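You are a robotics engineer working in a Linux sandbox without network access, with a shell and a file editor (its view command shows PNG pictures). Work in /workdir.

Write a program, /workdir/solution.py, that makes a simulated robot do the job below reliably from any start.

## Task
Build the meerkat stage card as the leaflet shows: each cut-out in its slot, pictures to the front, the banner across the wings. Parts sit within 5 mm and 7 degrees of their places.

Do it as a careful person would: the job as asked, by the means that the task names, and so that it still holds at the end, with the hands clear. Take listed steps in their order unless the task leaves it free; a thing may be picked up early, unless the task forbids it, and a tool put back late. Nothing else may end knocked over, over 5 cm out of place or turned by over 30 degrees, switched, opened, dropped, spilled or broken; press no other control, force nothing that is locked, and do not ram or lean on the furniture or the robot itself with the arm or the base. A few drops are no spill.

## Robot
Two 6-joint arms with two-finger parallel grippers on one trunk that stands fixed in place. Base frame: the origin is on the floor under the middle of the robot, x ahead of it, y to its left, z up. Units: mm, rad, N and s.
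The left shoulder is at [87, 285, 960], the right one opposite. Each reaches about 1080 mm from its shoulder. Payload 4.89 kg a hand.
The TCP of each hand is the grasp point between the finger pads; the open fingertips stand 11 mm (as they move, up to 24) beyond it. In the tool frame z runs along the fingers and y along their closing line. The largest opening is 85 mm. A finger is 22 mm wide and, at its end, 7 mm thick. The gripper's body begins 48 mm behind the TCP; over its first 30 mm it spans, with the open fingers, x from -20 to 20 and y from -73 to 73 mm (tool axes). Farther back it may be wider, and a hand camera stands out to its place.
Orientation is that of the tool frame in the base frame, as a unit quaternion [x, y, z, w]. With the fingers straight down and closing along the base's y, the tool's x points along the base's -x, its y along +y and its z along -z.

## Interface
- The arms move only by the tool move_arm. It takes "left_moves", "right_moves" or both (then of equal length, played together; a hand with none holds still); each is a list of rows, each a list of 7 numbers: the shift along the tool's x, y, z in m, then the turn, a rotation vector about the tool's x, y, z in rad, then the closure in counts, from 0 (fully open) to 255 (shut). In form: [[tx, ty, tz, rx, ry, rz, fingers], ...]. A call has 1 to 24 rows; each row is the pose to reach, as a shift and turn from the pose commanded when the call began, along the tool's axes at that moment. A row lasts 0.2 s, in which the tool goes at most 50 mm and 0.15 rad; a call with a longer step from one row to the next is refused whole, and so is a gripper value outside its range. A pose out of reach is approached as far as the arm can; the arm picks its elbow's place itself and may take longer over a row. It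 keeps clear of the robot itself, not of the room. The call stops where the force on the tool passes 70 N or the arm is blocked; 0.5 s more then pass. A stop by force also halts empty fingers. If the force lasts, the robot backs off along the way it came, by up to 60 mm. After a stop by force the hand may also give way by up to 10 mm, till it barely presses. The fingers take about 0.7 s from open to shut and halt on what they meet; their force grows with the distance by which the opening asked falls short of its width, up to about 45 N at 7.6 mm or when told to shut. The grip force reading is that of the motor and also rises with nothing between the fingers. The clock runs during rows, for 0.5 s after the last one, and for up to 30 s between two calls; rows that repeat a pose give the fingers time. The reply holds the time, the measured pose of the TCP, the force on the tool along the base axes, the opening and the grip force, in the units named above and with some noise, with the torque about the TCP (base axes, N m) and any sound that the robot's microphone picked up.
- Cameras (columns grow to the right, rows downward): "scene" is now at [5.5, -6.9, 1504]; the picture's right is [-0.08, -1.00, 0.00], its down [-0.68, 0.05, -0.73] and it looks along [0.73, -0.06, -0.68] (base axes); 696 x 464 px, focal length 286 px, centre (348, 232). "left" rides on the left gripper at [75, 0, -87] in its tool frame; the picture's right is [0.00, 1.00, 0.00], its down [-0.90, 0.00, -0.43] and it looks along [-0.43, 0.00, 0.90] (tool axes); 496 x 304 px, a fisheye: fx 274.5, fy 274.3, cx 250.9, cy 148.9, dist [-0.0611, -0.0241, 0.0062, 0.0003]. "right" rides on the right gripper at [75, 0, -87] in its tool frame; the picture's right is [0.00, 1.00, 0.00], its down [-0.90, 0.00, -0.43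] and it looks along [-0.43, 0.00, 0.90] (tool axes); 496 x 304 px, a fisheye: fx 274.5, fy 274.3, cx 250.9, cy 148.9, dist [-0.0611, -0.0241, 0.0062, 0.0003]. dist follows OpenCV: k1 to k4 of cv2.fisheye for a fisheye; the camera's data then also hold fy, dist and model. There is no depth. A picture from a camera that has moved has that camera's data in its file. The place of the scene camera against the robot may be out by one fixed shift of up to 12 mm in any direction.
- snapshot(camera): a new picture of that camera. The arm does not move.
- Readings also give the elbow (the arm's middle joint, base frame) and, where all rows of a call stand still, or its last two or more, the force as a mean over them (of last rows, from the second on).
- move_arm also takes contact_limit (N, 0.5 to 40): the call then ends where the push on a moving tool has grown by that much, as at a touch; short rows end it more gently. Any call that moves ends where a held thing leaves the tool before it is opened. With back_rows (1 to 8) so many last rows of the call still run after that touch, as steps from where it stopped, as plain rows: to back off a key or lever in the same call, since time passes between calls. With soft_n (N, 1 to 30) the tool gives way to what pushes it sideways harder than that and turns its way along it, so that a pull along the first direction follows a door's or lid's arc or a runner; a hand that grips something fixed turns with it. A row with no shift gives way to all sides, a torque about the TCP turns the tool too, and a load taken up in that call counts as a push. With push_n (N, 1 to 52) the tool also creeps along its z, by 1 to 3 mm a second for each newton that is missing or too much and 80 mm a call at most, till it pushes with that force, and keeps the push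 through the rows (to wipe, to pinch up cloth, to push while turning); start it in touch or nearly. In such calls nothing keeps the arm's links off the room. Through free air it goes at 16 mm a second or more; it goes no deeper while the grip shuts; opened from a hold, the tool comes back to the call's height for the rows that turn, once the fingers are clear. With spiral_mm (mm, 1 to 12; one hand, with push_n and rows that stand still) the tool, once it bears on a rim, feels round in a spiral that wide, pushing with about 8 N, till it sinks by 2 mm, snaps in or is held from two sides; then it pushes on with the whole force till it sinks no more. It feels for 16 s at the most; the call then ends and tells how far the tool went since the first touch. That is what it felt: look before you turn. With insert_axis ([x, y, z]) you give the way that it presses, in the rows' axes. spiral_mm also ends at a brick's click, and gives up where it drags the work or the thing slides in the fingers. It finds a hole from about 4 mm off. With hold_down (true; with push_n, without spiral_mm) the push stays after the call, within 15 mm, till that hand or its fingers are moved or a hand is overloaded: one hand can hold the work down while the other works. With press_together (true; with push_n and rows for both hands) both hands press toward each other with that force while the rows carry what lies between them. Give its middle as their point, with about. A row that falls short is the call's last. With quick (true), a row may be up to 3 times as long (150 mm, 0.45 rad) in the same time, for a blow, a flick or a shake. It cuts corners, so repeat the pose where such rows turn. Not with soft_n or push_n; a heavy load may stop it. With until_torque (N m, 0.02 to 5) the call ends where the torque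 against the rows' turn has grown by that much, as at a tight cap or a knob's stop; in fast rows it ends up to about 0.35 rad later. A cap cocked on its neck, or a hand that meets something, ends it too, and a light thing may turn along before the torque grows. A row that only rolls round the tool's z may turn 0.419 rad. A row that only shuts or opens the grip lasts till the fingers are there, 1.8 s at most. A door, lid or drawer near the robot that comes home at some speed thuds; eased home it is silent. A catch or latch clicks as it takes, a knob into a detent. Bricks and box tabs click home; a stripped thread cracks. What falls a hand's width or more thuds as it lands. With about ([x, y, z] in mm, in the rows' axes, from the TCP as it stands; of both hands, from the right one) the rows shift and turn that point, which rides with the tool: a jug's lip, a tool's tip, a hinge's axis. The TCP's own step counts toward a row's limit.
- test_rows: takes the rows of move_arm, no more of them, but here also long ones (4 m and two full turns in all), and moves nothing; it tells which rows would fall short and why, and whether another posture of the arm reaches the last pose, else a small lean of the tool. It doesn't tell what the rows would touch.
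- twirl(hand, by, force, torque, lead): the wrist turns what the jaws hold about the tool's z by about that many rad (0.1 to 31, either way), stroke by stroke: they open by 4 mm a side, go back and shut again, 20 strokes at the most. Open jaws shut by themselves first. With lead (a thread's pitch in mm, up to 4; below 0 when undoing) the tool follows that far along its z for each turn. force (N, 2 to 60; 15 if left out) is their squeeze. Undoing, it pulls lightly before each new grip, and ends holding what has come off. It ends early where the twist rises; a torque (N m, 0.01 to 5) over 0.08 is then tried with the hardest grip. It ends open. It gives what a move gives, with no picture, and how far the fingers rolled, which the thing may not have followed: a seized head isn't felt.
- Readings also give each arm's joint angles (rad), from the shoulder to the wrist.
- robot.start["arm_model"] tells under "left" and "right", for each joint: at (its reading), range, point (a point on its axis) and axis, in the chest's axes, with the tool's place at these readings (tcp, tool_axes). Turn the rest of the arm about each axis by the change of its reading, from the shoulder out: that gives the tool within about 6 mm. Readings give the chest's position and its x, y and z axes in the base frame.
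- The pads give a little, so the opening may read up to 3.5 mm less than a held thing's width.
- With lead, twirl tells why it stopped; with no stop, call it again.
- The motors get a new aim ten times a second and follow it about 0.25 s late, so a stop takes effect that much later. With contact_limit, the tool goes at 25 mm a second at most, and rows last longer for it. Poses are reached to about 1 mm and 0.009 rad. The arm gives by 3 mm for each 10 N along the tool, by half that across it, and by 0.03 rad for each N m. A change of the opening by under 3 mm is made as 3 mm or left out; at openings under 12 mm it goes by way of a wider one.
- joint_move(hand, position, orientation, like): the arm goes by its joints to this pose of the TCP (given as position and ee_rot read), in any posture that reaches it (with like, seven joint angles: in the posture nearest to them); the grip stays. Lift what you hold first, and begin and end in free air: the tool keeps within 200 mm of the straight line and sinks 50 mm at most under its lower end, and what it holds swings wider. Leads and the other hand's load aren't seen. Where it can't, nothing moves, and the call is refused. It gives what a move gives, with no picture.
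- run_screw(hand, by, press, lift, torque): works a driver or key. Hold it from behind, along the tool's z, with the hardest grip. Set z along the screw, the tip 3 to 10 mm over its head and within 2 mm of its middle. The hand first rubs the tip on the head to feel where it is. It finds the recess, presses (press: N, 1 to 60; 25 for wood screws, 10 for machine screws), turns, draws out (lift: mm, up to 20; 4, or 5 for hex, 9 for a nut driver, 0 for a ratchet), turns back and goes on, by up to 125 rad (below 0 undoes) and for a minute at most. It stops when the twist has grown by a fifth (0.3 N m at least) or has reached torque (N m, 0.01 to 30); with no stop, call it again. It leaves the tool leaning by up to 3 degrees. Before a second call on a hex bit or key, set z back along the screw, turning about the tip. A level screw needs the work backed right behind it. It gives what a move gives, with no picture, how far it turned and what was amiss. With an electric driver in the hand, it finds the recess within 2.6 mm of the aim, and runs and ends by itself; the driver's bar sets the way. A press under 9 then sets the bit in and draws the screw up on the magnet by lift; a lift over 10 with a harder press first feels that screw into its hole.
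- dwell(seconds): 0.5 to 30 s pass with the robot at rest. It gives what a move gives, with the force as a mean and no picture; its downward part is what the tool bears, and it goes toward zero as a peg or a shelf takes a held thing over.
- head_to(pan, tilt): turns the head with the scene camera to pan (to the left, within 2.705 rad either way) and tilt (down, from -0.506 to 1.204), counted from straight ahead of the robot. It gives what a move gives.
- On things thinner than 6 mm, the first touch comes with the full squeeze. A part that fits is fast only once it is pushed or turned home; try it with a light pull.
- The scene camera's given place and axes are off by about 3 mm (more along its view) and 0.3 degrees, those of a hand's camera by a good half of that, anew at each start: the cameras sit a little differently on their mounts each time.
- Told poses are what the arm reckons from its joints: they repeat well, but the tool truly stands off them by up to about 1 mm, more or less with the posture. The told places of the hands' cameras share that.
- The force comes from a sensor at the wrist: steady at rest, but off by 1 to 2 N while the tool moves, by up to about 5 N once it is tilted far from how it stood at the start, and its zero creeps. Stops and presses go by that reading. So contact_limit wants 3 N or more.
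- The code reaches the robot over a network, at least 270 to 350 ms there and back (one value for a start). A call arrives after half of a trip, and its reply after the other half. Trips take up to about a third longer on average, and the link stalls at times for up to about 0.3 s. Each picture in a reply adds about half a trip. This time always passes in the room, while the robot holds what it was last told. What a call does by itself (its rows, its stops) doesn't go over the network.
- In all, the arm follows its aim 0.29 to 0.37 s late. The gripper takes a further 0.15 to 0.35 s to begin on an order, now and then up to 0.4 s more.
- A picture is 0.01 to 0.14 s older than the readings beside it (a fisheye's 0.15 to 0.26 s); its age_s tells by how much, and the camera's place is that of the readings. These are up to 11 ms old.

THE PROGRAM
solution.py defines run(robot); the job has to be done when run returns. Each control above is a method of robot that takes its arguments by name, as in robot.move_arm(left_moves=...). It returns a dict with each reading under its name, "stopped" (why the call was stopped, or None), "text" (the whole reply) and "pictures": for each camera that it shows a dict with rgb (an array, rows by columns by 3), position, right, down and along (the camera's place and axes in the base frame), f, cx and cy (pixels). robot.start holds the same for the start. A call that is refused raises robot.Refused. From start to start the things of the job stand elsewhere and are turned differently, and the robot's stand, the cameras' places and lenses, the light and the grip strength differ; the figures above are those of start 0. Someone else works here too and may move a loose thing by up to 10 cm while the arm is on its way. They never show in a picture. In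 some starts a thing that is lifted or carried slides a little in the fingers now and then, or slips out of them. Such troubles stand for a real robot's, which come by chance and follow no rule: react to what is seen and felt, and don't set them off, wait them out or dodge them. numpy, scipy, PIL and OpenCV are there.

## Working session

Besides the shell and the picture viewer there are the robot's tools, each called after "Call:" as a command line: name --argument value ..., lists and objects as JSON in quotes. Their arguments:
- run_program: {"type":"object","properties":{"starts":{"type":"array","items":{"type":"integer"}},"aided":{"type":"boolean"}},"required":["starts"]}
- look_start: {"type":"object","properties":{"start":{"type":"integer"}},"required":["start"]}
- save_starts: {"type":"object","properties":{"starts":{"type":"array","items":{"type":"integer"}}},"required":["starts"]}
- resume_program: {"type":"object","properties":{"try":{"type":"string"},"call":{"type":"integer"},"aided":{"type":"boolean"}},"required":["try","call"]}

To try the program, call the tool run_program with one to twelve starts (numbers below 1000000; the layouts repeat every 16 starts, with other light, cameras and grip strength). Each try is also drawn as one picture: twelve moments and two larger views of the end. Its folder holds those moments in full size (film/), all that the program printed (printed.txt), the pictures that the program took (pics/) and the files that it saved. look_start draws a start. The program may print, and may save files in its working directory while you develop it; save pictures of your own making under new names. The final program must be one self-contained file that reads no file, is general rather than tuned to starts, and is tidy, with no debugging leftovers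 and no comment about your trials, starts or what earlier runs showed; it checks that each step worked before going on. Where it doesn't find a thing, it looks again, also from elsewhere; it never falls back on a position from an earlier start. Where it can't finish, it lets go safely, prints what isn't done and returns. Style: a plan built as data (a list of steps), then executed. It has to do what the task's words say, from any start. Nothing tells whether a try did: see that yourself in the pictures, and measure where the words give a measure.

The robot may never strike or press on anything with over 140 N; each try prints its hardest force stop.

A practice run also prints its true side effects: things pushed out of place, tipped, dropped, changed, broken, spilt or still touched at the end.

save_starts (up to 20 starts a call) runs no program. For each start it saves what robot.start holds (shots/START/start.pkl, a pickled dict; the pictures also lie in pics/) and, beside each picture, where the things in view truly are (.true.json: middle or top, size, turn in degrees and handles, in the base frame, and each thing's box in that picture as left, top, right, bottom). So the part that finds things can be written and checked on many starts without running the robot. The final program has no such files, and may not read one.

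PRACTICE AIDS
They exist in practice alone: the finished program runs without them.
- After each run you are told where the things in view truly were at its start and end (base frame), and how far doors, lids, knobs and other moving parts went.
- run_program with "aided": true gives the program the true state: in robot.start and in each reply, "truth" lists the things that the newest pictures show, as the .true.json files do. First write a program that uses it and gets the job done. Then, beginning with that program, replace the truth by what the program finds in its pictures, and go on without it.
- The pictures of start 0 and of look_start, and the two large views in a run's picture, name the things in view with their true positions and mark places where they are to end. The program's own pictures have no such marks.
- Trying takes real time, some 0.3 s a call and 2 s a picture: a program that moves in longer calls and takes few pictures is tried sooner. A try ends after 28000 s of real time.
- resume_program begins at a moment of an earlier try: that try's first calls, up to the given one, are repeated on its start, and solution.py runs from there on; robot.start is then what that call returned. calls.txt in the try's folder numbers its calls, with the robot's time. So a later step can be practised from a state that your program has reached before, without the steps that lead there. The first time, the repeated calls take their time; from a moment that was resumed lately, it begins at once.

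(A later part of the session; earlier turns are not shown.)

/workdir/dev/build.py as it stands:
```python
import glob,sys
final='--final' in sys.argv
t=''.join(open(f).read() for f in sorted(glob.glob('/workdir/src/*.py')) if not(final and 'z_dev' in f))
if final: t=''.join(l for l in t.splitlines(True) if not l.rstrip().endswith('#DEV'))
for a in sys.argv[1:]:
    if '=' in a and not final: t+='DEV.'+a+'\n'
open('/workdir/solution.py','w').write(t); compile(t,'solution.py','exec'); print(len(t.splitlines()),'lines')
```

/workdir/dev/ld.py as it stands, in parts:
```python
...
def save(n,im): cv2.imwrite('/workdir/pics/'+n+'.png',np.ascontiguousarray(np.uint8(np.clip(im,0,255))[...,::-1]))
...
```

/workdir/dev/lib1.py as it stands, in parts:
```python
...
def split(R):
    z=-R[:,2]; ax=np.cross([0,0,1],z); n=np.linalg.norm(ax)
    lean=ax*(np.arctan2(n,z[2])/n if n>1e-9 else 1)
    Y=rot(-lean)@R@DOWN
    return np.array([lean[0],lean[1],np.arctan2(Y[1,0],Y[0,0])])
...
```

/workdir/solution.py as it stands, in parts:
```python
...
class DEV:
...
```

```bash
cd /workdir; python3 dev/res.py 032_start240 | cut -c1-1500;  python3 dev/res.py 032_start247 | cut -c1-900; grep -h -B3 "fell short" runs/032_start24[07]/dev.txt | cut -c1-330
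```

```text
# 032_start240 [663 1525s 
  high dune: <87 take r -10> **95 T:high dune slipped out of the fingers (0.8 -1 -0 5) <109 take r -10> (0.98 -3 -2 -65) v15 v15 v14 v14 v15 v14 v14 v14 v15 v15 v14 v14 v14 v1 (0.98 1 -0 -3)
  wing: <350 take l 0> **357 T:wing slipped out of the fingers (0.88 0 0 -1) <371 take l 0> **376 sabotage wing **378 T:left arm did not get through: it fell short (0.61 -11 -6 -71) **384 T:wing has shifted in the fingers (0.83 1 -1 5) v22 v23 v23 v23 v23 v23 v23 v23 v23 v23 v23 v23 v23 v23 v23 v23 v23 v23 v23 v23 v23 v23 v23 v23 **439 T:wing doesn't go into its slot (0.95 4 -8 29) **444 T:wing has shifted in the fingers (0.84 -3 2 -19) v17 v17 v17 v17 v17 v17 v17 v17 v17 v17 v17 v17 v17 v17 v17 v17 v17 v17 v17 v17 v17 v17 v17 v17 **499 T:wing doesn't go into its slot (0.95 5 -1 44) v15 v15 v2 (0.61 1 -1 -1) <514 take r 0> **520 sabotage wing **522 T:wing slipped out of the fingers (0.0 -5 0 -37) (0.0 -5 -11 -130) **536 guess 0.7 0.93 [ 770 -247 776 ] [-0.12 0.26 0.96] **548 guess 0.69 0.93 [ 770 -247 776] [-0.11 0.26 0.96] **548 true [[[756, 110, 811], 0.0, 0], [[770, -248, 778], -112, 75]] **548 rescue width 37 tip 0 fingers [ 0.17 -0.19 -0.97] tips [ 0. 65 -0.08] <548 take l 0> <556 pass r 20> (0.61 1 4 23) (0.78 1 -3 10) v17 v17 v17 v17 v17 v17 v16 v17 v16 v17 v16 v16 v16 v16 v17 v16 v16 v16 v16 v16 v16 v16 v16 v17 **620 T:wing doesn't go into its slot (0.91 -3 -5 -22) (0.96 0 1 3) v12 v12 v12 v12 v12 v-1 (0.87 -0 -3 19)
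# 032_start247 [509 1292s 
  wing: <280 take l 0> **287 sabotage wing **289 T:left arm did not get through: it fell short (0.55 -17 -9 -297) (0.59 -17 -10 -298) **295 T:wing has shifted in the fingers (0.71 3 -0 27) v17 v17 v16 v16 v17 v16 v17 v17 v17 v17 v16 v17 v17 v17 v17 v17 v17 v17 v17 v17 v17 v17 v17 v17 **350 T:wing doesn't go into its slot (0.96 5 -2 39) v14 v14 v15 v15 v15 v15 v15 v14 v14 v15 v15 v15 v1 (0.91 1 -1 4) <384 take r 0> **390 sabotage wing **392 T:wing slipped out of the fingers (0.0 5 3 -147) (0.0 -1 -13 -44) **406 guess 0.7 0.97 [ 771 -181 776] [-0.15 0.25 0.96] **418 guess 0.69 0.96 [ 771 -181 777] [-0.15 0.25 0.96] **418 true [[[756, 160, 811], 0.0, 0], [[771, -181, 778], -120, 76]] **418 rescue width 40 tip 0 fingers [ 0.13 -0.25 -0.96] tips [ 0. 34 -0.53] <418 take l 0> <426 pass r 20> (0.6 -1 4 1) (0.93 -0 -3 -11) v14 v1 (0.52 -1 -0 -2)
  banner: <448 take r 0> **454 sabotage banner **456 T:banner slipped out of the fingers (0.64 -11 -19 17) (0.44 -2 10 -57) **470 guess 0.85 0.95 [ 771 -245 759] [ 0. -0. 1.] **482 guess 0.88 0.95 [ 771 -245 759] [ 0. -0. 1.] **482 true [[[771, -245, 759], -89, 90]] **482 rescue width 38 tip 0 fingers [-0. -0. -1.] tips [23 5. -0.26] <482 take r 180> <488 pass l 10> (1.0 -3 0 -4) (0.92 2 1 0) v0 (0.78 0 -1 -0)
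      mv l 7 [859.8 333.9 911.3] err [-0.1  0.7  0.3  0.   0.   0. ] f [ 0.4  0.4 -0.5] gap 2.8  
[376 928s] !! sabotage wing
      mv l 15 [836.1 282.3 911.3] err [   78.4   171.9     0.4    -0.2    -0.1 -1209.8] f [0.4 0.7 0.2] gap 2.8  
[378 932s] TROUBLE the left arm did not get through: it fell short
--
      mv l 7 [860.7 384.4 912.4] err [-0.2 -0.1 -0.2  0.   0.   0. ] f [ 0.3 -0.1 -0.8] gap 2.8  
[287 746s] !! sabotage wing
      mv l 15 [820.2 298.6 912.4] err [  63.1  139.     0.4    4.6   -5.8 -970.6] f [0.7 0.3 1.3] gap 3.2  
[289 750s] TROUBLE the left arm did not get through: it fell short
```

```bash
cd /workdir && cat > dev/t27.py <<'E'
exec(open('/workdir/dev/fs.py').read())
import re
from PIL import Image, ImageDraw
tiles=[]
for run in ('032_start240','032_start247'):
    pics=sorted(glob.glob('/workdir/runs/%s/pics/*.png'%run))[4:]
    calls=[l.split() for l in open('/workdir/runs/%s/calls.txt'%run)]
    snaps=[c for c in calls if c[-1]=='snapshot'][1:]
    seen=set()
    for l in open('/workdir/runs/%s/dev.txt'%run):
        m=re.match(r'\[(\d+) .*\] card wing (\S+) (\S+) \[(.*)\]',l)
        if m and m[1] not in seen and float(m[3])>0.5:
            seen.add(m[1]); n=int(m[1])+4
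            k=[i for i,c in enumerate(snaps) if int(c[0])<=n][-1]
            print(run,m[1],pics[k].split('/')[-1],m[2],m[3],np.round([float(x) for x in m[4].split()]))
            im=Image.open(pics[k]).convert('RGB').rotate(180).crop((148,30,348,270)).resize((250,300),Image.BICUBIC); ImageDraw.Draw(im).text((3,3),'%s %s %s'%(run[-3:],m[1],m[3]),fill='red'); tiles.append(im)
out=Image.new('RGB',(1500,300*((len(tiles)+5)//6)))
for i,t in enumerate(tiles): out.paste(t,((i%6)*250,(i//6)*300))
out.save('pics/a.png')
E
python3 dev/t27.py
```

```text
032_start240 371 427_left.png 1.01 0.88 [ 0.  0. -0.  2. -0. -1.]
032_start240 384 441_right.png 0.7 0.61 [-11.  -6.  -0.  -0.   0. -71.]
032_start240 390 447_right.png 0.76 0.83 [ 1. -1. -0. -0.  0.  5.]
032_start240 444 503_right.png 0.93 0.95 [ 4. -8. -0.  0. -0. 29.]
032_start240 450 509_right.png 0.86 0.84 [ -3.   2.  -0.   0.   0. -19.]
032_start240 505 566_right.png 0.82 0.95 [ 5. -1. -0. -0. -0. 44.]
032_start240 514 575_right.png 0.94 0.61 [ 1. -1.  0. -0. -0. -1.]
032_start240 558 621_left.png 0.84 0.61 [  1.   4.  -0.  -0. -19.  23.]
032_start240 571 634_left.png 0.96 0.78 [ 1. -3. -0. -0.  0. 10.]
032_start240 626 691_left.png 0.99 0.91 [ -3.  -5.   0.  -0.   0. -22.]
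032_start240 629 694_left.png 1.0 0.96 [ 0.  1.  0. -0. -0.  3.]
032_start240 644 709_left.png 0.98 0.87 [-0. -3. -0.  0.  0. 19.]
032_start247 295 347_right.png 0.75 0.55 [ -17.   -9.   -0.   -0.    0. -297.]
032_start247 301 353_right.png 0.78 0.71 [ 3. -0. -0.  0. -0. 27.]
032_start247 355 409_right.png 0.99 0.96 [ 5. -2. -0. -0.  0. 39.]
032_start247 384 439_right.png 1.0 0.91 [ 1. -1.  0. -0.  0.  4.]
032_start247 428 486_left.png 0.9 0.6 [-1.  4. -0. 30. -3.  1.]
032_start247 441 499_left.png 0.9 0.93 [ -0.  -3.  -0.   0.  -0. -11.]
032_start247 448 507_left.png 1.01 0.52 [-1. -0. -0. -0.  0. -2.]
```

View /workdir/pics/a.png

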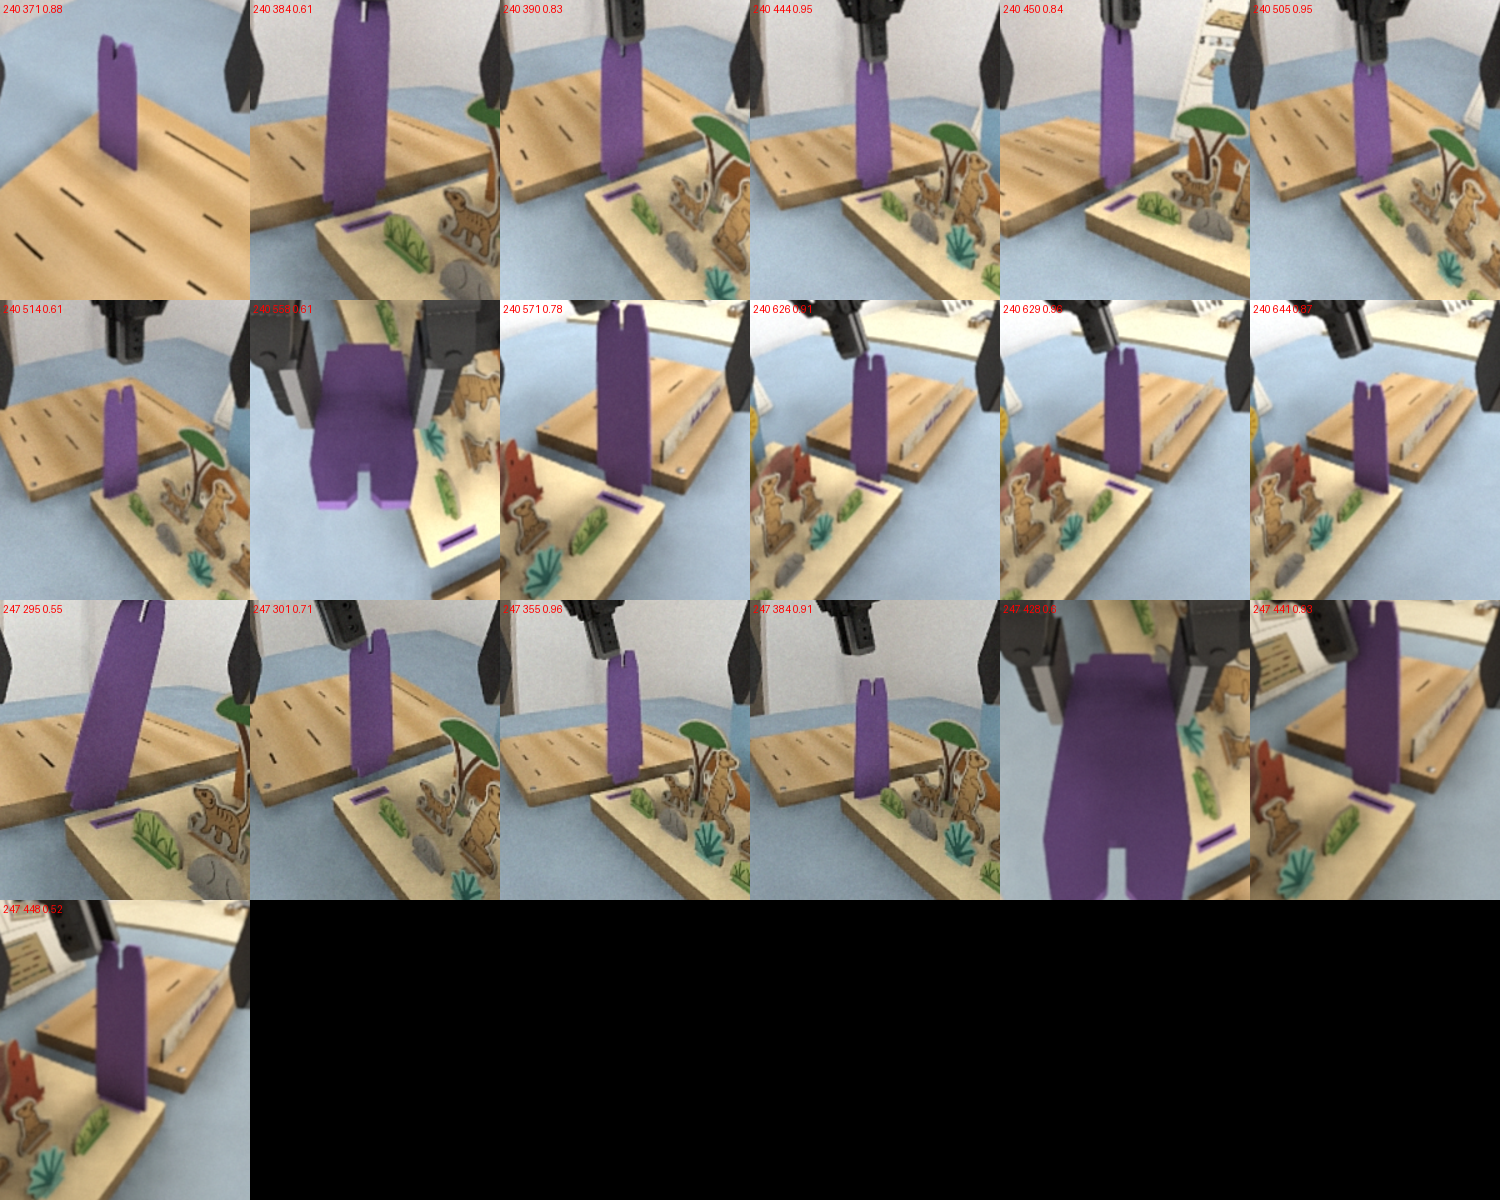

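```bash
cd /workdir && python3 dev/build.py --final && awk 'length>120{print FILENAME": "FNR}' solution.py; grep -c "DEV" solution.py; diff dev/final_029.py solution.py; cp solution.py dev/final_033.py; cp -r src dev/src_bak7
```

```text
1838 lines
0
269a270
>         self.placed = self.standing if shape.tab else self.whole
1518c1519
<         for frame in (part.home, self.goal(part)):
---
>         for frame, pattern in ((part.home, part.card.standing), (self.goal(part), part.card.placed)):
1520c1521
<                        and view.shows(view.pixels(apply(frame, part.card.middle)), 30)]
---
>                        and view.shows(view.pixels(apply(frame, part.card.cloud)), 5).mean() > 0.75]
1522,1523c1523,1525
<                 match = self.card_in(frontal, part, part.card.standing, frame, LEANING_SPREAD)
<                 if match.score > 0.65:
---
>                 match = self.card_in(frontal, part, pattern, frame, LEANING_SPREAD)
>                 aside, raised, _ = apply(inverse(frame), match.frame[:3, 3])
>                 if match.score > 0.65 and -3 < raised < TAB_DEPTH + 2 and abs(aside) < 4 + 2 * max(raised, 0):
1755,1756c1757
<         pattern = part.card.standing if part.card.shape.tab else part.card.whole
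<         match = self.card_in([self.look_at_plinth(self.watcher)], part, pattern, self.goal(part))
---
>         match = self.card_in([self.look_at_plinth(self.watcher)], part, part.card.placed, self.goal(part))
```

Call:
run_program --starts '[312,313,314,315,316,317,318,319,320,321,322,323]'

```text
start 312: the program ran to its end; ended at 993 s after 378 calls; force stops 0; side effects: none; picture: runs/033_start312/film.png
truly, at the start (base frame, mm): sky panel middle [915.0, 275.0, 807.0], turned -90.0 degrees; sun cut-out middle [860.0, 235.0, 800.0], turned -90.0 degrees; high dune cut-out middle [805.0, -335.0, 777.0], turned -90.0 degrees; low dune cut-out middle [750.0, 230.0, 772.0], turned -90.0 degrees; tree cut-out middle [860.0, -240.0, 793.0], turned -90.0 degrees; termite mound cut-out middle [805.0, 275.0, 781.0], turned -90.0 degrees; trotting meerkat cut-out middle [750.0, 330.0, 777.0], turned -90.0 degrees; standing meerkat cut-out middle [805.0, 337.0, 790.0], turned -90.0 degrees; meerkat pup cut-out middle [695.0, 213.0, 771.0], turned -90.0 degrees; grass cut-out middle [695.0, 335.0, 762.0], turned -90.0 degrees; grass cut-out middle [805.0, -225.0, 762.0], turned -90.0 degrees; boulder cut-out middle [695.0, 275.0, 762.0], turned -90.0 degrees; aloe cut-out middle [805.0, 213.0, 768.0], turned -90.0 degrees; purple wing middle [860.0, 335.0, 811.0], turned -90.0 degrees; purple wing middle [860.0, -350.0, 811.0], turned -90.0 degrees; greeting banner middle [750.0, -295.0, 763.0], turned -90.0 degrees
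truly, at the end (base frame, mm): sky panel middle [898.0, 0.0, 807.0], turned -90.0 degrees; sun cut-out middle [870.0, -48.0, 800.0], turned -90.0 degrees; high dune cut-out middle [842.0, 48.0, 777.0], turned -90.0 degrees; low dune cut-out middle [842.0, -48.0, 772.0], turned -90.0 degrees; tree cut-out middle [814.0, 57.0, 793.0], turned -90.0 degrees; termite mound cut-out middle [814.0, -68.0, 781.0], turned -90.0 degrees; trotting meerkat cut-out middle [786.0, 56.0, 777.0], turned -90.0 degrees; standing meerkat cut-out middle [786.0, 0.0, 790.0], turned -90.0 degrees; meerkat pup cut-out middle [786.0, -46.0, 771.0], turned -90.0 degrees; grass cut-out middle [756.0, 70.0, 762.0], turned -90.0 degrees; grass cut-out middle [756.0, -70.0, 762.0], turned -90.0 degrees; boulder cut-out middle [756.0, 24.0, 762.0], turned -90.0 degrees; aloe cut-out middle [756.0, -22.0, 768.0], turned -90.0 degrees; purple wing middle [756.0, 110.0, 811.0], turned 0.0 degrees; purple wing middle [757.0, -110.0, 811.0], turned 180.0 degrees; greeting banner middle [757.0, -1.0, 867.0], turned -90.0 degrees
set up the tree: the tree has shifted in the fingers
set up the trotting meerkat: the trotting meerkat slipped out of the fingers
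set up the standing meerkat: the standing meerkat has shifted in the fingers
The stage card is built.

start 313: the program ran to its end; ended at 1064 s after 424 calls; force stops 0; side effects: none; picture: runs/033_start313/film.png
truly, at the start (base frame, mm): sky panel middle [965.0, 275.0, 807.0], turned -90.0 degrees; sun cut-out middle [910.0, 235.0, 800.0], turned -90.0 degrees; high dune cut-out middle [855.0, -335.0, 777.0], turned -90.0 degrees; low dune cut-out middle [800.0, 230.0, 772.0], turned -90.0 degrees; tree cut-out middle [910.0, -240.0, 793.0], turned -90.0 degrees; termite mound cut-out middle [855.0, 275.0, 781.0], turned -90.0 degrees; trotting meerkat cut-out middle [800.0, 330.0, 777.0], turned -90.0 degrees; standing meerkat cut-out middle [855.0, 337.0, 790.0], turned -90.0 degrees; meerkat pup cut-out middle [745.0, 213.0, 771.0], turned -90.0 degrees; grass cut-out middle [745.0, 335.0, 762.0], turned -90.0 degrees; grass cut-out middle [855.0, -225.0, 762.0], turned -90.0 degrees; boulder cut-out middle [745.0, 275.0, 762.0], turned -90.0 degrees; aloe cut-out middle [855.0, 213.0, 768.0], turned -90.0 degrees; purple wing middle [910.0, 335.0, 811.0], turned -90.0 degrees; purple wing middle [910.0, -350.0, 811.0], turned -90.0 degrees; greeting banner middle [800.0, -295.0, 763.0], turned -90.0 degrees
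truly, at the end (base frame, mm): sky panel middle [948.0, 0.0, 807.0], turned -90.0 degrees; sun cut-out middle [920.0, -48.0, 800.0], turned -90.0 degrees; high dune cut-out middle [892.0, 48.0, 777.0], turned -90.0 degrees; low dune cut-out middle [892.0, -48.0, 772.0], turned -90.0 degrees; tree cut-out middle [864.0, 58.0, 793.0], turned -90.0 degrees; termite mound cut-out middle [864.0, -68.0, 781.0], turned -90.0 degrees; trotting meerkat cut-out middle [836.0, 56.0, 777.0], turned -90.0 degrees; standing meerkat cut-out middle [836.0, 0.0, 790.0], turned -90.0 degrees; meerkat pup cut-out middle [836.0, -46.0, 771.0], turned -90.0 degrees; grass cut-out middle [806.0, 70.0, 762.0], turned -90.0 degrees; grass cut-out middle [806.0, -71.0, 762.0], turned -90.0 degrees; boulder cut-out middle [806.0, 24.0, 762.0], turned -90.0 degrees; aloe cut-out middle [806.0, -23.0, 768.0], turned -90.0 degrees; purple wing middle [805.0, 110.0, 811.0], turned 0.0 degrees; purple wing middle [806.0, -110.0, 811.0], turned 180.0 degrees; greeting banner middle [805.0, 0.0, 867.0], turned -90.0 degrees
set up the termite mound: the termite mound has shifted in the fingers
set up the aloe: the aloe slipped out of the fingers
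set up the wing: the wing slipped out of the fingers
The stage card is built.

start 314: the program ran to its end; ended at 888 s after 329 calls; force stops 0; side effects: none; picture: runs/033_start314/film.png
truly, at the start (base frame, mm): sky panel middle [915.0, 275.0, 807.0], turned -90.0 degrees; sun cut-out middle [860.0, 235.0, 800.0], turned -90.0 degrees; high dune cut-out middle [805.0, -335.0, 777.0], turned -90.0 degrees; low dune cut-out middle [750.0, 230.0, 772.0], turned -90.0 degrees; tree cut-out middle [860.0, -240.0, 793.0], turned -90.0 degrees; termite mound cut-out middle [805.0, 275.0, 781.0], turned -90.0 degrees; trotting meerkat cut-out middle [750.0, 330.0, 777.0], turned -90.0 degrees; standing meerkat cut-out middle [805.0, 337.0, 790.0], turned -90.0 degrees; meerkat pup cut-out middle [695.0, 213.0, 771.0], turned -90.0 degrees; grass cut-out middle [695.0, 335.0, 762.0], turned -90.0 degrees; grass cut-out middle [805.0, -225.0, 762.0], turned -90.0 degrees; boulder cut-out middle [695.0, 275.0, 762.0], turned -90.0 degrees; aloe cut-out middle [805.0, 213.0, 768.0], turned -90.0 degrees; purple wing middle [860.0, 335.0, 811.0], turned -90.0 degrees; purple wing middle [860.0, -350.0, 811.0], turned -90.0 degrees; greeting banner middle [750.0, -295.0, 763.0], turned -90.0 degrees
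truly, at the end (base frame, mm): sky panel middle [898.0, 0.0, 807.0], turned -90.0 degrees; sun cut-out middle [870.0, -48.0, 800.0], turned -90.0 degrees; high dune cut-out middle [842.0, 48.0, 777.0], turned -90.0 degrees; low dune cut-out middle [842.0, -48.0, 772.0], turned -90.0 degrees; tree cut-out middle [814.0, 58.0, 793.0], turned -90.0 degrees; termite mound cut-out middle [814.0, -68.0, 781.0], turned -90.0 degrees; trotting meerkat cut-out middle [786.0, 56.0, 777.0], turned -90.0 degrees; standing meerkat cut-out middle [786.0, 0.0, 790.0], turned -90.0 degrees; meerkat pup cut-out middle [786.0, -46.0, 771.0], turned -90.0 degrees; grass cut-out middle [756.0, 70.0, 762.0], turned -90.0 degrees; grass cut-out middle [756.0, -70.0, 762.0], turned -90.0 degrees; boulder cut-out middle [756.0, 24.0, 762.0], turned -90.0 degrees; aloe cut-out middle [756.0, -22.0, 768.0], turned -90.0 degrees; purple wing middle [755.0, 110.0, 811.0], turned 0.0 degrees; purple wing middle [755.0, -110.0, 811.0], turned 180.0 degrees; greeting banner middle [755.0, -1.0, 867.0], turned -90.0 degrees
The stage card is built.

start 315: the program ran to its end; ended at 1409 s after 560 calls; force stops 0; side effects: none; picture: runs/033_start315/film.png
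truly, at the start (base frame, mm): sky panel middle [965.0, 325.0, 807.0], turned -90.0 degrees; sun cut-out middle [910.0, 285.0, 800.0], turned -90.0 degrees; high dune cut-out middle [855.0, -285.0, 777.0], turned -90.0 degrees; low dune cut-out middle [800.0, 280.0, 772.0], turned -90.0 degrees; tree cut-out middle [910.0, -190.0, 793.0], turned -90.0 degrees; termite mound cut-out middle [855.0, 325.0, 781.0], turned -90.0 degrees; trotting meerkat cut-out middle [800.0, 380.0, 777.0], turned -90.0 degrees; standing meerkat cut-out middle [855.0, 387.0, 790.0], turned -90.0 degrees; meerkat pup cut-out middle [745.0, 263.0, 771.0], turned -90.0 degrees; grass cut-out middle [745.0, 385.0, 762.0], turned -90.0 degrees; grass cut-out middle [855.0, -175.0, 762.0], turned -90.0 degrees; boulder cut-out middle [745.0, 325.0, 762.0], turned -90.0 degrees; aloe cut-out middle [855.0, 263.0, 768.0], turned -90.0 degrees; purple wing middle [910.0, 385.0, 811.0], turned -90.0 degrees; purple wing middle [910.0, -300.0, 811.0], turned -90.0 degrees; greeting banner middle [800.0, -245.0, 763.0], turned -90.0 degrees
truly, at the end (base frame, mm): sky panel middle [948.0, 50.0, 807.0], turned -90.0 degrees; sun cut-out middle [920.0, 3.0, 800.0], turned -90.0 degrees; high dune cut-out middle [892.0, 98.0, 777.0], turned -90.0 degrees; low dune cut-out middle [892.0, 2.0, 772.0], turned -90.0 degrees; tree cut-out middle [864.0, 107.0, 793.0], turned -90.0 degrees; termite mound cut-out middle [864.0, -17.0, 781.0], turned -90.0 degrees; trotting meerkat cut-out middle [836.0, 106.0, 777.0], turned -89.0 degrees; standing meerkat cut-out middle [836.0, 50.0, 790.0], turned -90.0 degrees; meerkat pup cut-out middle [836.0, 4.0, 771.0], turned -90.0 degrees; grass cut-out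 middle [806.0, 121.0, 762.0], turned -90.0 degrees; grass cut-out middle [806.0, -20.0, 762.0], turned -90.0 degrees; boulder cut-out middle [806.0, 74.0, 762.0], turned -90.0 degrees; aloe cut-out middle [806.0, 28.0, 768.0], turned -90.0 degrees; purple wing middle [806.0, 160.0, 811.0], turned 0.0 degrees; purple wing middle [806.0, -60.0, 811.0], turned -180.0 degrees; greeting banner middle [806.0, 50.0, 867.0], turned -90.0 degrees
set up the low dune: the low dune slipped out of the fingers
set up the tree: the tree slipped out of the fingers
set up the aloe: the left arm did not get through: it fell short
set up the wing: the wing has shifted in the fingers
set up the wing: the wing doesn't go into its slot
set up the wing: the wing doesn't go into its slot
set up the wing: the wing doesn't go into its slot
The stage card is built.

start 316: the program ran to its end; ended at 898 s after 349 calls; force stops 0; side effects: none; picture: runs/033_start316/film.png
truly, at the start (base frame, mm): sky panel middle [965.0, 275.0, 807.0], turned -90.0 degrees; sun cut-out middle [910.0, 235.0, 800.0], turned -90.0 degrees; high dune cut-out middle [855.0, -335.0, 777.0], turned -90.0 degrees; low dune cut-out middle [800.0, 230.0, 772.0], turned -90.0 degrees; tree cut-out middle [910.0, -240.0, 793.0], turned -90.0 degrees; termite mound cut-out middle [855.0, 275.0, 781.0], turned -90.0 degrees; trotting meerkat cut-out middle [800.0, 330.0, 777.0], turned -90.0 degrees; standing meerkat cut-out middle [855.0, 337.0, 790.0], turned -90.0 degrees; meerkat pup cut-out middle [745.0, 213.0, 771.0], turned -90.0 degrees; grass cut-out middle [745.0, 335.0, 762.0], turned -90.0 degrees; grass cut-out middle [855.0, -225.0, 762.0], turned -90.0 degrees; boulder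 cut-out middle [745.0, 275.0, 762.0], turned -90.0 degrees; aloe cut-out middle [855.0, 213.0, 768.0], turned -90.0 degrees; purple wing middle [910.0, 335.0, 811.0], turned -90.0 degrees; purple wing middle [910.0, -350.0, 811.0], turned -90.0 degrees; greeting banner middle [800.0, -295.0, 763.0], turned -90.0 degrees
truly, at the end (base frame, mm): sky panel middle [948.0, 0.0, 807.0], turned -90.0 degrees; sun cut-out middle [920.0, -48.0, 800.0], turned -90.0 degrees; high dune cut-out middle [892.0, 48.0, 777.0], turned -90.0 degrees; low dune cut-out middle [892.0, -48.0, 772.0], turned -90.0 degrees; tree cut-out middle [865.0, 57.0, 793.0], turned -90.0 degrees; termite mound cut-out middle [864.0, -67.0, 781.0], turned -90.0 degrees; trotting meerkat cut-out middle [836.0, 56.0, 777.0], turned -90.0 degrees; standing meerkat cut-out middle [836.0, 0.0, 790.0], turned -90.0 degrees; meerkat pup cut-out middle [836.0, -46.0, 771.0], turned -90.0 degrees; grass cut-out middle [806.0, 70.0, 762.0], turned -90.0 degrees; grass cut-out middle [806.0, -70.0, 762.0], turned -90.0 degrees; boulder cut-out middle [806.0, 24.0, 762.0], turned -90.0 degrees; aloe cut-out middle [806.0, -23.0, 768.0], turned -90.0 degrees; purple wing middle [806.0, 110.0, 811.0], turned 0.0 degrees; purple wing middle [806.0, -110.0, 811.0], turned 180.0 degrees; greeting banner middle [806.0, -1.0, 867.0], turned -90.0 degrees
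The stage card is built.

start 317: the program ran to its end; ended at 985 s after 391 calls; force stops 0; side effects: none; picture: runs/033_start317/film.png
truly, at the start (base frame, mm): sky panel middle [965.0, 225.0, 807.0], turned -90.0 degrees; sun cut-out middle [910.0, 185.0, 800.0], turned -90.0 degrees; high dune cut-out middle [855.0, -385.0, 777.0], turned -90.0 degrees; low dune cut-out middle [800.0, 180.0, 772.0], turned -90.0 degrees; tree cut-out middle [910.0, -290.0, 793.0], turned -90.0 degrees; termite mound cut-out middle [855.0, 225.0, 781.0], turned -90.0 degrees; trotting meerkat cut-out middle [800.0, 280.0, 777.0], turned -90.0 degrees; standing meerkat cut-out middle [855.0, 287.0, 790.0], turned -90.0 degrees; meerkat pup cut-out middle [745.0, 163.0, 771.0], turned -90.0 degrees; grass cut-out middle [745.0, 285.0, 762.0], turned -90.0 degrees; grass cut-out middle [855.0, -275.0, 762.0], turned -90.0 degrees; boulder cut-out middle [745.0, 225.0, 762.0], turned -90.0 degrees; aloe cut-out middle [855.0, 163.0, 768.0], turned -90.0 degrees; purple wing middle [910.0, 285.0, 811.0], turned -90.0 degrees; purple wing middle [910.0, -400.0, 811.0], turned -90.0 degrees; greeting banner middle [800.0, -345.0, 763.0], turned -90.0 degrees
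truly, at the end (base frame, mm): sky panel middle [948.0, -50.0, 807.0], turned -90.0 degrees; sun cut-out middle [920.0, -98.0, 800.0], turned -90.0 degrees; high dune cut-out middle [892.0, -2.0, 777.0], turned -90.0 degrees; low dune cut-out middle [892.0, -98.0, 772.0], turned -90.0 degrees; tree cut-out middle [864.0, 7.0, 793.0], turned -90.0 degrees; termite mound cut-out middle [864.0, -117.0, 781.0], turned -90.0 degrees; trotting meerkat cut-out middle [836.0, 6.0, 777.0], turned -90.0 degrees; standing meerkat cut-out middle [836.0, -50.0, 790.0], turned -90.0 degrees; meerkat pup cut-out middle [836.0, -96.0, 771.0], turned -90.0 degrees; grass cut-out middle [805.0, 21.0, 762.0], turned -90.0 degrees; grass cut-out middle [806.0, -120.0, 762.0], turned -90.0 degrees; boulder cut-out middle [806.0, -26.0, 762.0], turned -90.0 degrees; aloe cut-out middle [806.0, -72.0, 768.0], turned -90.0 degrees; purple wing middle [806.0, 60.0, 811.0], turned 0.0 degrees; purple wing middle [805.0, -160.0, 811.0], turned -180.0 degrees; greeting banner middle [805.0, -50.0, 867.0], turned -90.0 degrees
The stage card is built.

start 318: the program ran to its end; ended at 869 s after 338 calls; force stops 0; side effects: none; picture: runs/033_start318/film.png
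truly, at the start (base frame, mm): sky panel middle [915.0, 275.0, 807.0], turned -90.0 degrees; sun cut-out middle [860.0, 235.0, 800.0], turned -90.0 degrees; high dune cut-out middle [805.0, -335.0, 777.0], turned -90.0 degrees; low dune cut-out middle [750.0, 230.0, 772.0], turned -90.0 degrees; tree cut-out middle [860.0, -240.0, 793.0], turned -90.0 degrees; termite mound cut-out middle [805.0, 275.0, 781.0], turned -90.0 degrees; trotting meerkat cut-out middle [750.0, 330.0, 777.0], turned -90.0 degrees; standing meerkat cut-out middle [805.0, 337.0, 790.0], turned -90.0 degrees; meerkat pup cut-out middle [695.0, 213.0, 771.0], turned -90.0 degrees; grass cut-out middle [695.0, 335.0, 762.0], turned -90.0 degrees; grass cut-out middle [805.0, -225.0, 762.0], turned -90.0 degrees; boulder cut-out middle [695.0, 275.0, 762.0], turned -90.0 degrees; aloe cut-out middle [805.0, 213.0, 768.0], turned -90.0 degrees; purple wing middle [860.0, 335.0, 811.0], turned -90.0 degrees; purple wing middle [860.0, -350.0, 811.0], turned -90.0 degrees; greeting banner middle [750.0, -295.0, 763.0], turned -90.0 degrees
truly, at the end (base frame, mm): sky panel middle [898.0, 0.0, 807.0], turned -90.0 degrees; sun cut-out middle [870.0, -48.0, 800.0], turned -89.0 degrees; high dune cut-out middle [842.0, 48.0, 777.0], turned -90.0 degrees; low dune cut-out middle [842.0, -48.0, 772.0], turned -90.0 degrees; tree cut-out middle [814.0, 58.0, 793.0], turned -90.0 degrees; termite mound cut-out middle [814.0, -67.0, 781.0], turned -90.0 degrees; trotting meerkat cut-out middle [786.0, 56.0, 777.0], turned -90.0 degrees; standing meerkat cut-out middle [786.0, 0.0, 790.0], turned -90.0 degrees; meerkat pup cut-out middle [786.0, -46.0, 771.0], turned -90.0 degrees; grass cut-out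 middle [756.0, 70.0, 762.0], turned -90.0 degrees; grass cut-out middle [756.0, -70.0, 762.0], turned -90.0 degrees; boulder cut-out middle [756.0, 24.0, 762.0], turned -90.0 degrees; aloe cut-out middle [756.0, -22.0, 768.0], turned -90.0 degrees; purple wing middle [756.0, 110.0, 811.0], turned 0.0 degrees; purple wing middle [756.0, -110.0, 811.0], turned 180.0 degrees; greeting banner middle [756.0, 0.0, 867.0], turned -90.0 degrees
The stage card is built.

start 319: the program ran to its end; ended at 1073 s after 428 calls; force stops 0; side effects: none; picture: runs/033_start319/film.png
truly, at the start (base frame, mm): sky panel middle [915.0, 275.0, 807.0], turned -90.0 degrees; sun cut-out middle [860.0, 235.0, 800.0], turned -90.0 degrees; high dune cut-out middle [805.0, -335.0, 777.0], turned -90.0 degrees; low dune cut-out middle [750.0, 230.0, 772.0], turned -90.0 degrees; tree cut-out middle [860.0, -240.0, 793.0], turned -90.0 degrees; termite mound cut-out middle [805.0, 275.0, 781.0], turned -90.0 degrees; trotting meerkat cut-out middle [750.0, 330.0, 777.0], turned -90.0 degrees; standing meerkat cut-out middle [805.0, 337.0, 790.0], turned -90.0 degrees; meerkat pup cut-out middle [695.0, 213.0, 771.0], turned -90.0 degrees; grass cut-out middle [695.0, 335.0, 762.0], turned -90.0 degrees; grass cut-out middle [805.0, -225.0, 762.0], turned -90.0 degrees; boulder cut-out middle [695.0, 275.0, 762.0], turned -90.0 degrees; aloe cut-out middle [805.0, 213.0, 768.0], turned -90.0 degrees; purple wing middle [860.0, 335.0, 811.0], turned -90.0 degrees; purple wing middle [860.0, -350.0, 811.0], turned -90.0 degrees; greeting banner middle [750.0, -295.0, 763.0], turned -90.0 degrees
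truly, at the end (base frame, mm): sky panel middle [898.0, 0.0, 807.0], turned -90.0 degrees; sun cut-out middle [870.0, -48.0, 800.0], turned -90.0 degrees; high dune cut-out middle [842.0, 48.0, 777.0], turned -90.0 degrees; low dune cut-out middle [842.0, -48.0, 772.0], turned -90.0 degrees; tree cut-out middle [814.0, 58.0, 793.0], turned -90.0 degrees; termite mound cut-out middle [814.0, -67.0, 781.0], turned -90.0 degrees; trotting meerkat cut-out middle [786.0, 56.0, 777.0], turned -90.0 degrees; standing meerkat cut-out middle [786.0, 0.0, 790.0], turned -90.0 degrees; meerkat pup cut-out middle [786.0, -46.0, 771.0], turned -90.0 degrees; grass cut-out middle [756.0, 70.0, 762.0], turned -90.0 degrees; grass cut-out middle [756.0, -70.0, 762.0], turned -90.0 degrees; boulder cut-out middle [756.0, 24.0, 762.0], turned -90.0 degrees; aloe cut-out middle [756.0, -22.0, 768.0], turned -90.0 degrees; purple wing middle [756.0, 110.0, 811.0], turned 0.0 degrees; purple wing middle [755.0, -110.0, 811.0], turned 180.0 degrees; greeting banner middle [756.0, 0.0, 867.0], turned -90.0 degrees
set up the sun: the sun slipped out of the fingers
set up the high dune: the high dune slipped out of the fingers
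The stage card is built.

start 320: the program ran to its end; ended at 897 s after 346 calls; force stops 0; side effects: none; picture: runs/033_start320/film.png
truly, at the start (base frame, mm): sky panel middle [915.0, 275.0, 807.0], turned -90.0 degrees; sun cut-out middle [860.0, 235.0, 800.0], turned -90.0 degrees; high dune cut-out middle [805.0, -335.0, 777.0], turned -90.0 degrees; low dune cut-out middle [750.0, 230.0, 772.0], turned -90.0 degrees; tree cut-out middle [860.0, -240.0, 793.0], turned -90.0 degrees; termite mound cut-out middle [805.0, 275.0, 781.0], turned -90.0 degrees; trotting meerkat cut-out middle [750.0, 330.0, 777.0], turned -90.0 degrees; standing meerkat cut-out middle [805.0, 337.0, 790.0], turned -90.0 degrees; meerkat pup cut-out middle [695.0, 213.0, 771.0], turned -90.0 degrees; grass cut-out middle [695.0, 335.0, 762.0], turned -90.0 degrees; grass cut-out middle [805.0, -225.0, 762.0], turned -90.0 degrees; boulder cut-out middle [695.0, 275.0, 762.0], turned -90.0 degrees; aloe cut-out middle [805.0, 213.0, 768.0], turned -90.0 degrees; purple wing middle [860.0, 335.0, 811.0], turned -90.0 degrees; purple wing middle [860.0, -350.0, 811.0], turned -90.0 degrees; greeting banner middle [750.0, -295.0, 763.0], turned -90.0 degrees
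truly, at the end (base frame, mm): sky panel middle [898.0, 0.0, 807.0], turned -90.0 degrees; sun cut-out middle [868.0, -47.0, 800.0], turned -90.0 degrees; high dune cut-out middle [842.0, 48.0, 777.0], turned -90.0 degrees; low dune cut-out middle [842.0, -48.0, 772.0], turned -90.0 degrees; tree cut-out middle [814.0, 58.0, 793.0], turned -90.0 degrees; termite mound cut-out middle [814.0, -68.0, 781.0], turned -90.0 degrees; trotting meerkat cut-out middle [786.0, 56.0, 777.0], turned -90.0 degrees; standing meerkat cut-out middle [786.0, 0.0, 790.0], turned -90.0 degrees; meerkat pup cut-out middle [786.0, -46.0, 771.0], turned -90.0 degrees; grass cut-out middle [756.0, 70.0, 762.0], turned -90.0 degrees; grass cut-out middle [756.0, -70.0, 762.0], turned -90.0 degrees; boulder cut-out middle [756.0, 24.0, 762.0], turned -90.0 degrees; aloe cut-out middle [756.0, -22.0, 768.0], turned -90.0 degrees; purple wing middle [756.0, 110.0, 811.0], turned 0.0 degrees; purple wing middle [756.0, -110.0, 811.0], turned -180.0 degrees; greeting banner middle [757.0, 0.0, 867.0], turned -90.0 degrees
The stage card is built.

start 321: the program ran to its end; ended at 951 s after 382 calls; force stops 0; side effects: none; picture: runs/033_start321/film.png
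truly, at the start (base frame, mm): sky panel middle [915.0, 275.0, 807.0], turned -90.0 degrees; sun cut-out middle [860.0, 235.0, 800.0], turned -90.0 degrees; high dune cut-out middle [805.0, -335.0, 777.0], turned -90.0 degrees; low dune cut-out middle [750.0, 230.0, 772.0], turned -90.0 degrees; tree cut-out middle [860.0, -240.0, 793.0], turned -90.0 degrees; termite mound cut-out middle [805.0, 275.0, 781.0], turned -90.0 degrees; trotting meerkat cut-out middle [750.0, 330.0, 777.0], turned -90.0 degrees; standing meerkat cut-out middle [805.0, 337.0, 790.0], turned -90.0 degrees; meerkat pup cut-out middle [695.0, 213.0, 771.0], turned -90.0 degrees; grass cut-out middle [695.0, 335.0, 762.0], turned -90.0 degrees; grass cut-out middle [805.0, -225.0, 762.0], turned -90.0 degrees; boulder cut-out middle [695.0, 275.0, 762.0], turned -90.0 degrees; aloe cut-out middle [805.0, 213.0, 768.0], turned -90.0 degrees; purple wing middle [860.0, 335.0, 811.0], turned -90.0 degrees; purple wing middle [860.0, -350.0, 811.0], turned -90.0 degrees; greeting banner middle [750.0, -295.0, 763.0], turned -90.0 degrees
truly, at the end (base frame, mm): sky panel middle [898.0, 0.0, 807.0], turned -90.0 degrees; sun cut-out middle [870.0, -47.0, 800.0], turned -90.0 degrees; high dune cut-out middle [842.0, 48.0, 777.0], turned -90.0 degrees; low dune cut-out middle [842.0, -48.0, 772.0], turned -90.0 degrees; tree cut-out middle [814.0, 58.0, 793.0], turned -90.0 degrees; termite mound cut-out middle [814.0, -68.0, 781.0], turned -90.0 degrees; trotting meerkat cut-out middle [786.0, 56.0, 777.0], turned -89.0 degrees; standing meerkat cut-out middle [786.0, 0.0, 790.0], turned -90.0 degrees; meerkat pup cut-out middle [786.0, -46.0, 771.0], turned -90.0 degrees; grass cut-out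 middle [756.0, 70.0, 762.0], turned -90.0 degrees; grass cut-out middle [756.0, -70.0, 762.0], turned -90.0 degrees; boulder cut-out middle [756.0, 24.0, 762.0], turned -90.0 degrees; aloe cut-out middle [756.0, -22.0, 768.0], turned -90.0 degrees; purple wing middle [755.0, 110.0, 811.0], turned 0.0 degrees; purple wing middle [756.0, -111.0, 811.0], turned -180.0 degrees; greeting banner middle [755.0, 0.0, 867.0], turned -90.0 degrees
set up the sun: the sun slipped out of the fingers
The stage card is built.

start 322: the program ran to its end; ended at 849 s after 326 calls; force stops 0; side effects: none; picture: runs/033_start322/film.png
truly, at the start (base frame, mm): sky panel middle [915.0, 275.0, 807.0], turned -90.0 degrees; sun cut-out middle [860.0, 235.0, 800.0], turned -90.0 degrees; high dune cut-out middle [805.0, -335.0, 777.0], turned -90.0 degrees; low dune cut-out middle [750.0, 230.0, 772.0], turned -90.0 degrees; tree cut-out middle [860.0, -240.0, 793.0], turned -90.0 degrees; termite mound cut-out middle [805.0, 275.0, 781.0], turned -90.0 degrees; trotting meerkat cut-out middle [750.0, 330.0, 777.0], turned -90.0 degrees; standing meerkat cut-out middle [805.0, 337.0, 790.0], turned -90.0 degrees; meerkat pup cut-out middle [695.0, 213.0, 771.0], turned -90.0 degrees; grass cut-out middle [695.0, 335.0, 762.0], turned -90.0 degrees; grass cut-out middle [805.0, -225.0, 762.0], turned -90.0 degrees; boulder cut-out middle [695.0, 275.0, 762.0], turned -90.0 degrees; aloe cut-out middle [805.0, 213.0, 768.0], turned -90.0 degrees; purple wing middle [860.0, 335.0, 811.0], turned -90.0 degrees; purple wing middle [860.0, -350.0, 811.0], turned -90.0 degrees; greeting banner middle [750.0, -295.0, 763.0], turned -90.0 degrees
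truly, at the end (base frame, mm): sky panel middle [900.0, 0.0, 807.0], turned -90.0 degrees; sun cut-out middle [870.0, -47.0, 800.0], turned -90.0 degrees; high dune cut-out middle [842.0, 48.0, 777.0], turned -90.0 degrees; low dune cut-out middle [842.0, -48.0, 772.0], turned -90.0 degrees; tree cut-out middle [814.0, 58.0, 793.0], turned -90.0 degrees; termite mound cut-out middle [814.0, -68.0, 781.0], turned -90.0 degrees; trotting meerkat cut-out middle [786.0, 56.0, 777.0], turned -90.0 degrees; standing meerkat cut-out middle [786.0, 0.0, 790.0], turned -90.0 degrees; meerkat pup cut-out middle [786.0, -46.0, 771.0], turned -90.0 degrees; grass cut-out middle [756.0, 71.0, 762.0], turned -90.0 degrees; grass cut-out middle [756.0, -70.0, 762.0], turned -90.0 degrees; boulder cut-out middle [756.0, 24.0, 762.0], turned -90.0 degrees; aloe cut-out middle [756.0, -22.0, 768.0], turned -90.0 degrees; purple wing middle [756.0, 110.0, 811.0], turned 0.0 degrees; purple wing middle [756.0, -110.0, 811.0], turned 180.0 degrees; greeting banner middle [756.0, 0.0, 867.0], turned -90.0 degrees
The stage card is built.

start 323: the program ran to its end; ended at 860 s after 328 calls; force stops 0; side effects: none; picture: runs/033_start323/film.png
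truly, at the start (base frame, mm): sky panel middle [915.0, 275.0, 807.0], turned -90.0 degrees; sun cut-out middle [860.0, 235.0, 800.0], turned -90.0 degrees; high dune cut-out middle [805.0, -335.0, 777.0], turned -90.0 degrees; low dune cut-out middle [750.0, 230.0, 772.0], turned -90.0 degrees; tree cut-out middle [860.0, -240.0, 793.0], turned -90.0 degrees; termite mound cut-out middle [805.0, 275.0, 781.0], turned -90.0 degrees; trotting meerkat cut-out middle [750.0, 330.0, 777.0], turned -90.0 degrees; standing meerkat cut-out middle [805.0, 337.0, 790.0], turned -90.0 degrees; meerkat pup cut-out middle [695.0, 213.0, 771.0], turned -90.0 degrees; grass cut-out middle [695.0, 335.0, 762.0], turned -90.0 degrees; grass cut-out middle [805.0, -225.0, 762.0], turned -90.0 degrees; boulder cut-out middle [695.0, 275.0, 762.0], turned -90.0 degrees; aloe cut-out middle [805.0, 213.0, 768.0], turned -90.0 degrees; purple wing middle [860.0, 335.0, 811.0], turned -90.0 degrees; purple wing middle [860.0, -350.0, 811.0], turned -90.0 degrees; greeting banner middle [750.0, -295.0, 763.0], turned -90.0 degrees
truly, at the end (base frame, mm): sky panel middle [898.0, 0.0, 807.0], turned -90.0 degrees; sun cut-out middle [870.0, -48.0, 800.0], turned -91.0 degrees; high dune cut-out middle [842.0, 48.0, 777.0], turned -90.0 degrees; low dune cut-out middle [842.0, -48.0, 772.0], turned -90.0 degrees; tree cut-out middle [814.0, 58.0, 793.0], turned -90.0 degrees; termite mound cut-out middle [814.0, -67.0, 781.0], turned -90.0 degrees; trotting meerkat cut-out middle [786.0, 56.0, 777.0], turned -90.0 degrees; standing meerkat cut-out middle [786.0, 0.0, 790.0], turned -90.0 degrees; meerkat pup cut-out middle [786.0, -46.0, 771.0], turned -90.0 degrees; grass cut-out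 middle [756.0, 70.0, 762.0], turned -90.0 degrees; grass cut-out middle [756.0, -70.0, 762.0], turned -90.0 degrees; boulder cut-out middle [756.0, 24.0, 762.0], turned -90.0 degrees; aloe cut-out middle [756.0, -22.0, 768.0], turned -90.0 degrees; purple wing middle [756.0, 110.0, 811.0], turned 0.0 degrees; purple wing middle [756.0, -110.0, 811.0], turned -180.0 degrees; greeting banner middle [756.0, -1.0, 867.0], turned -90.0 degrees
The stage card is built.
```

```bash
cd /workdir && cmp solution.py dev/final_033.py && echo same && wc -l solution.py && python3 -m py_compile solution.py && ls -d runs/033* && ls runs/033_start315 && grep -n "open(\|truth\|DEV\|pickle" solution.py | head
```

```text
same
1838 solution.py
runs/033_start312
runs/033_start313
runs/033_start314
runs/033_start315
runs/033_start316
runs/033_start317
runs/033_start318
runs/033_start319
runs/033_start320
runs/033_start321
runs/033_start322
runs/033_start323
calls.txt
film
film.png
pics
printed.txt
solution.py
```

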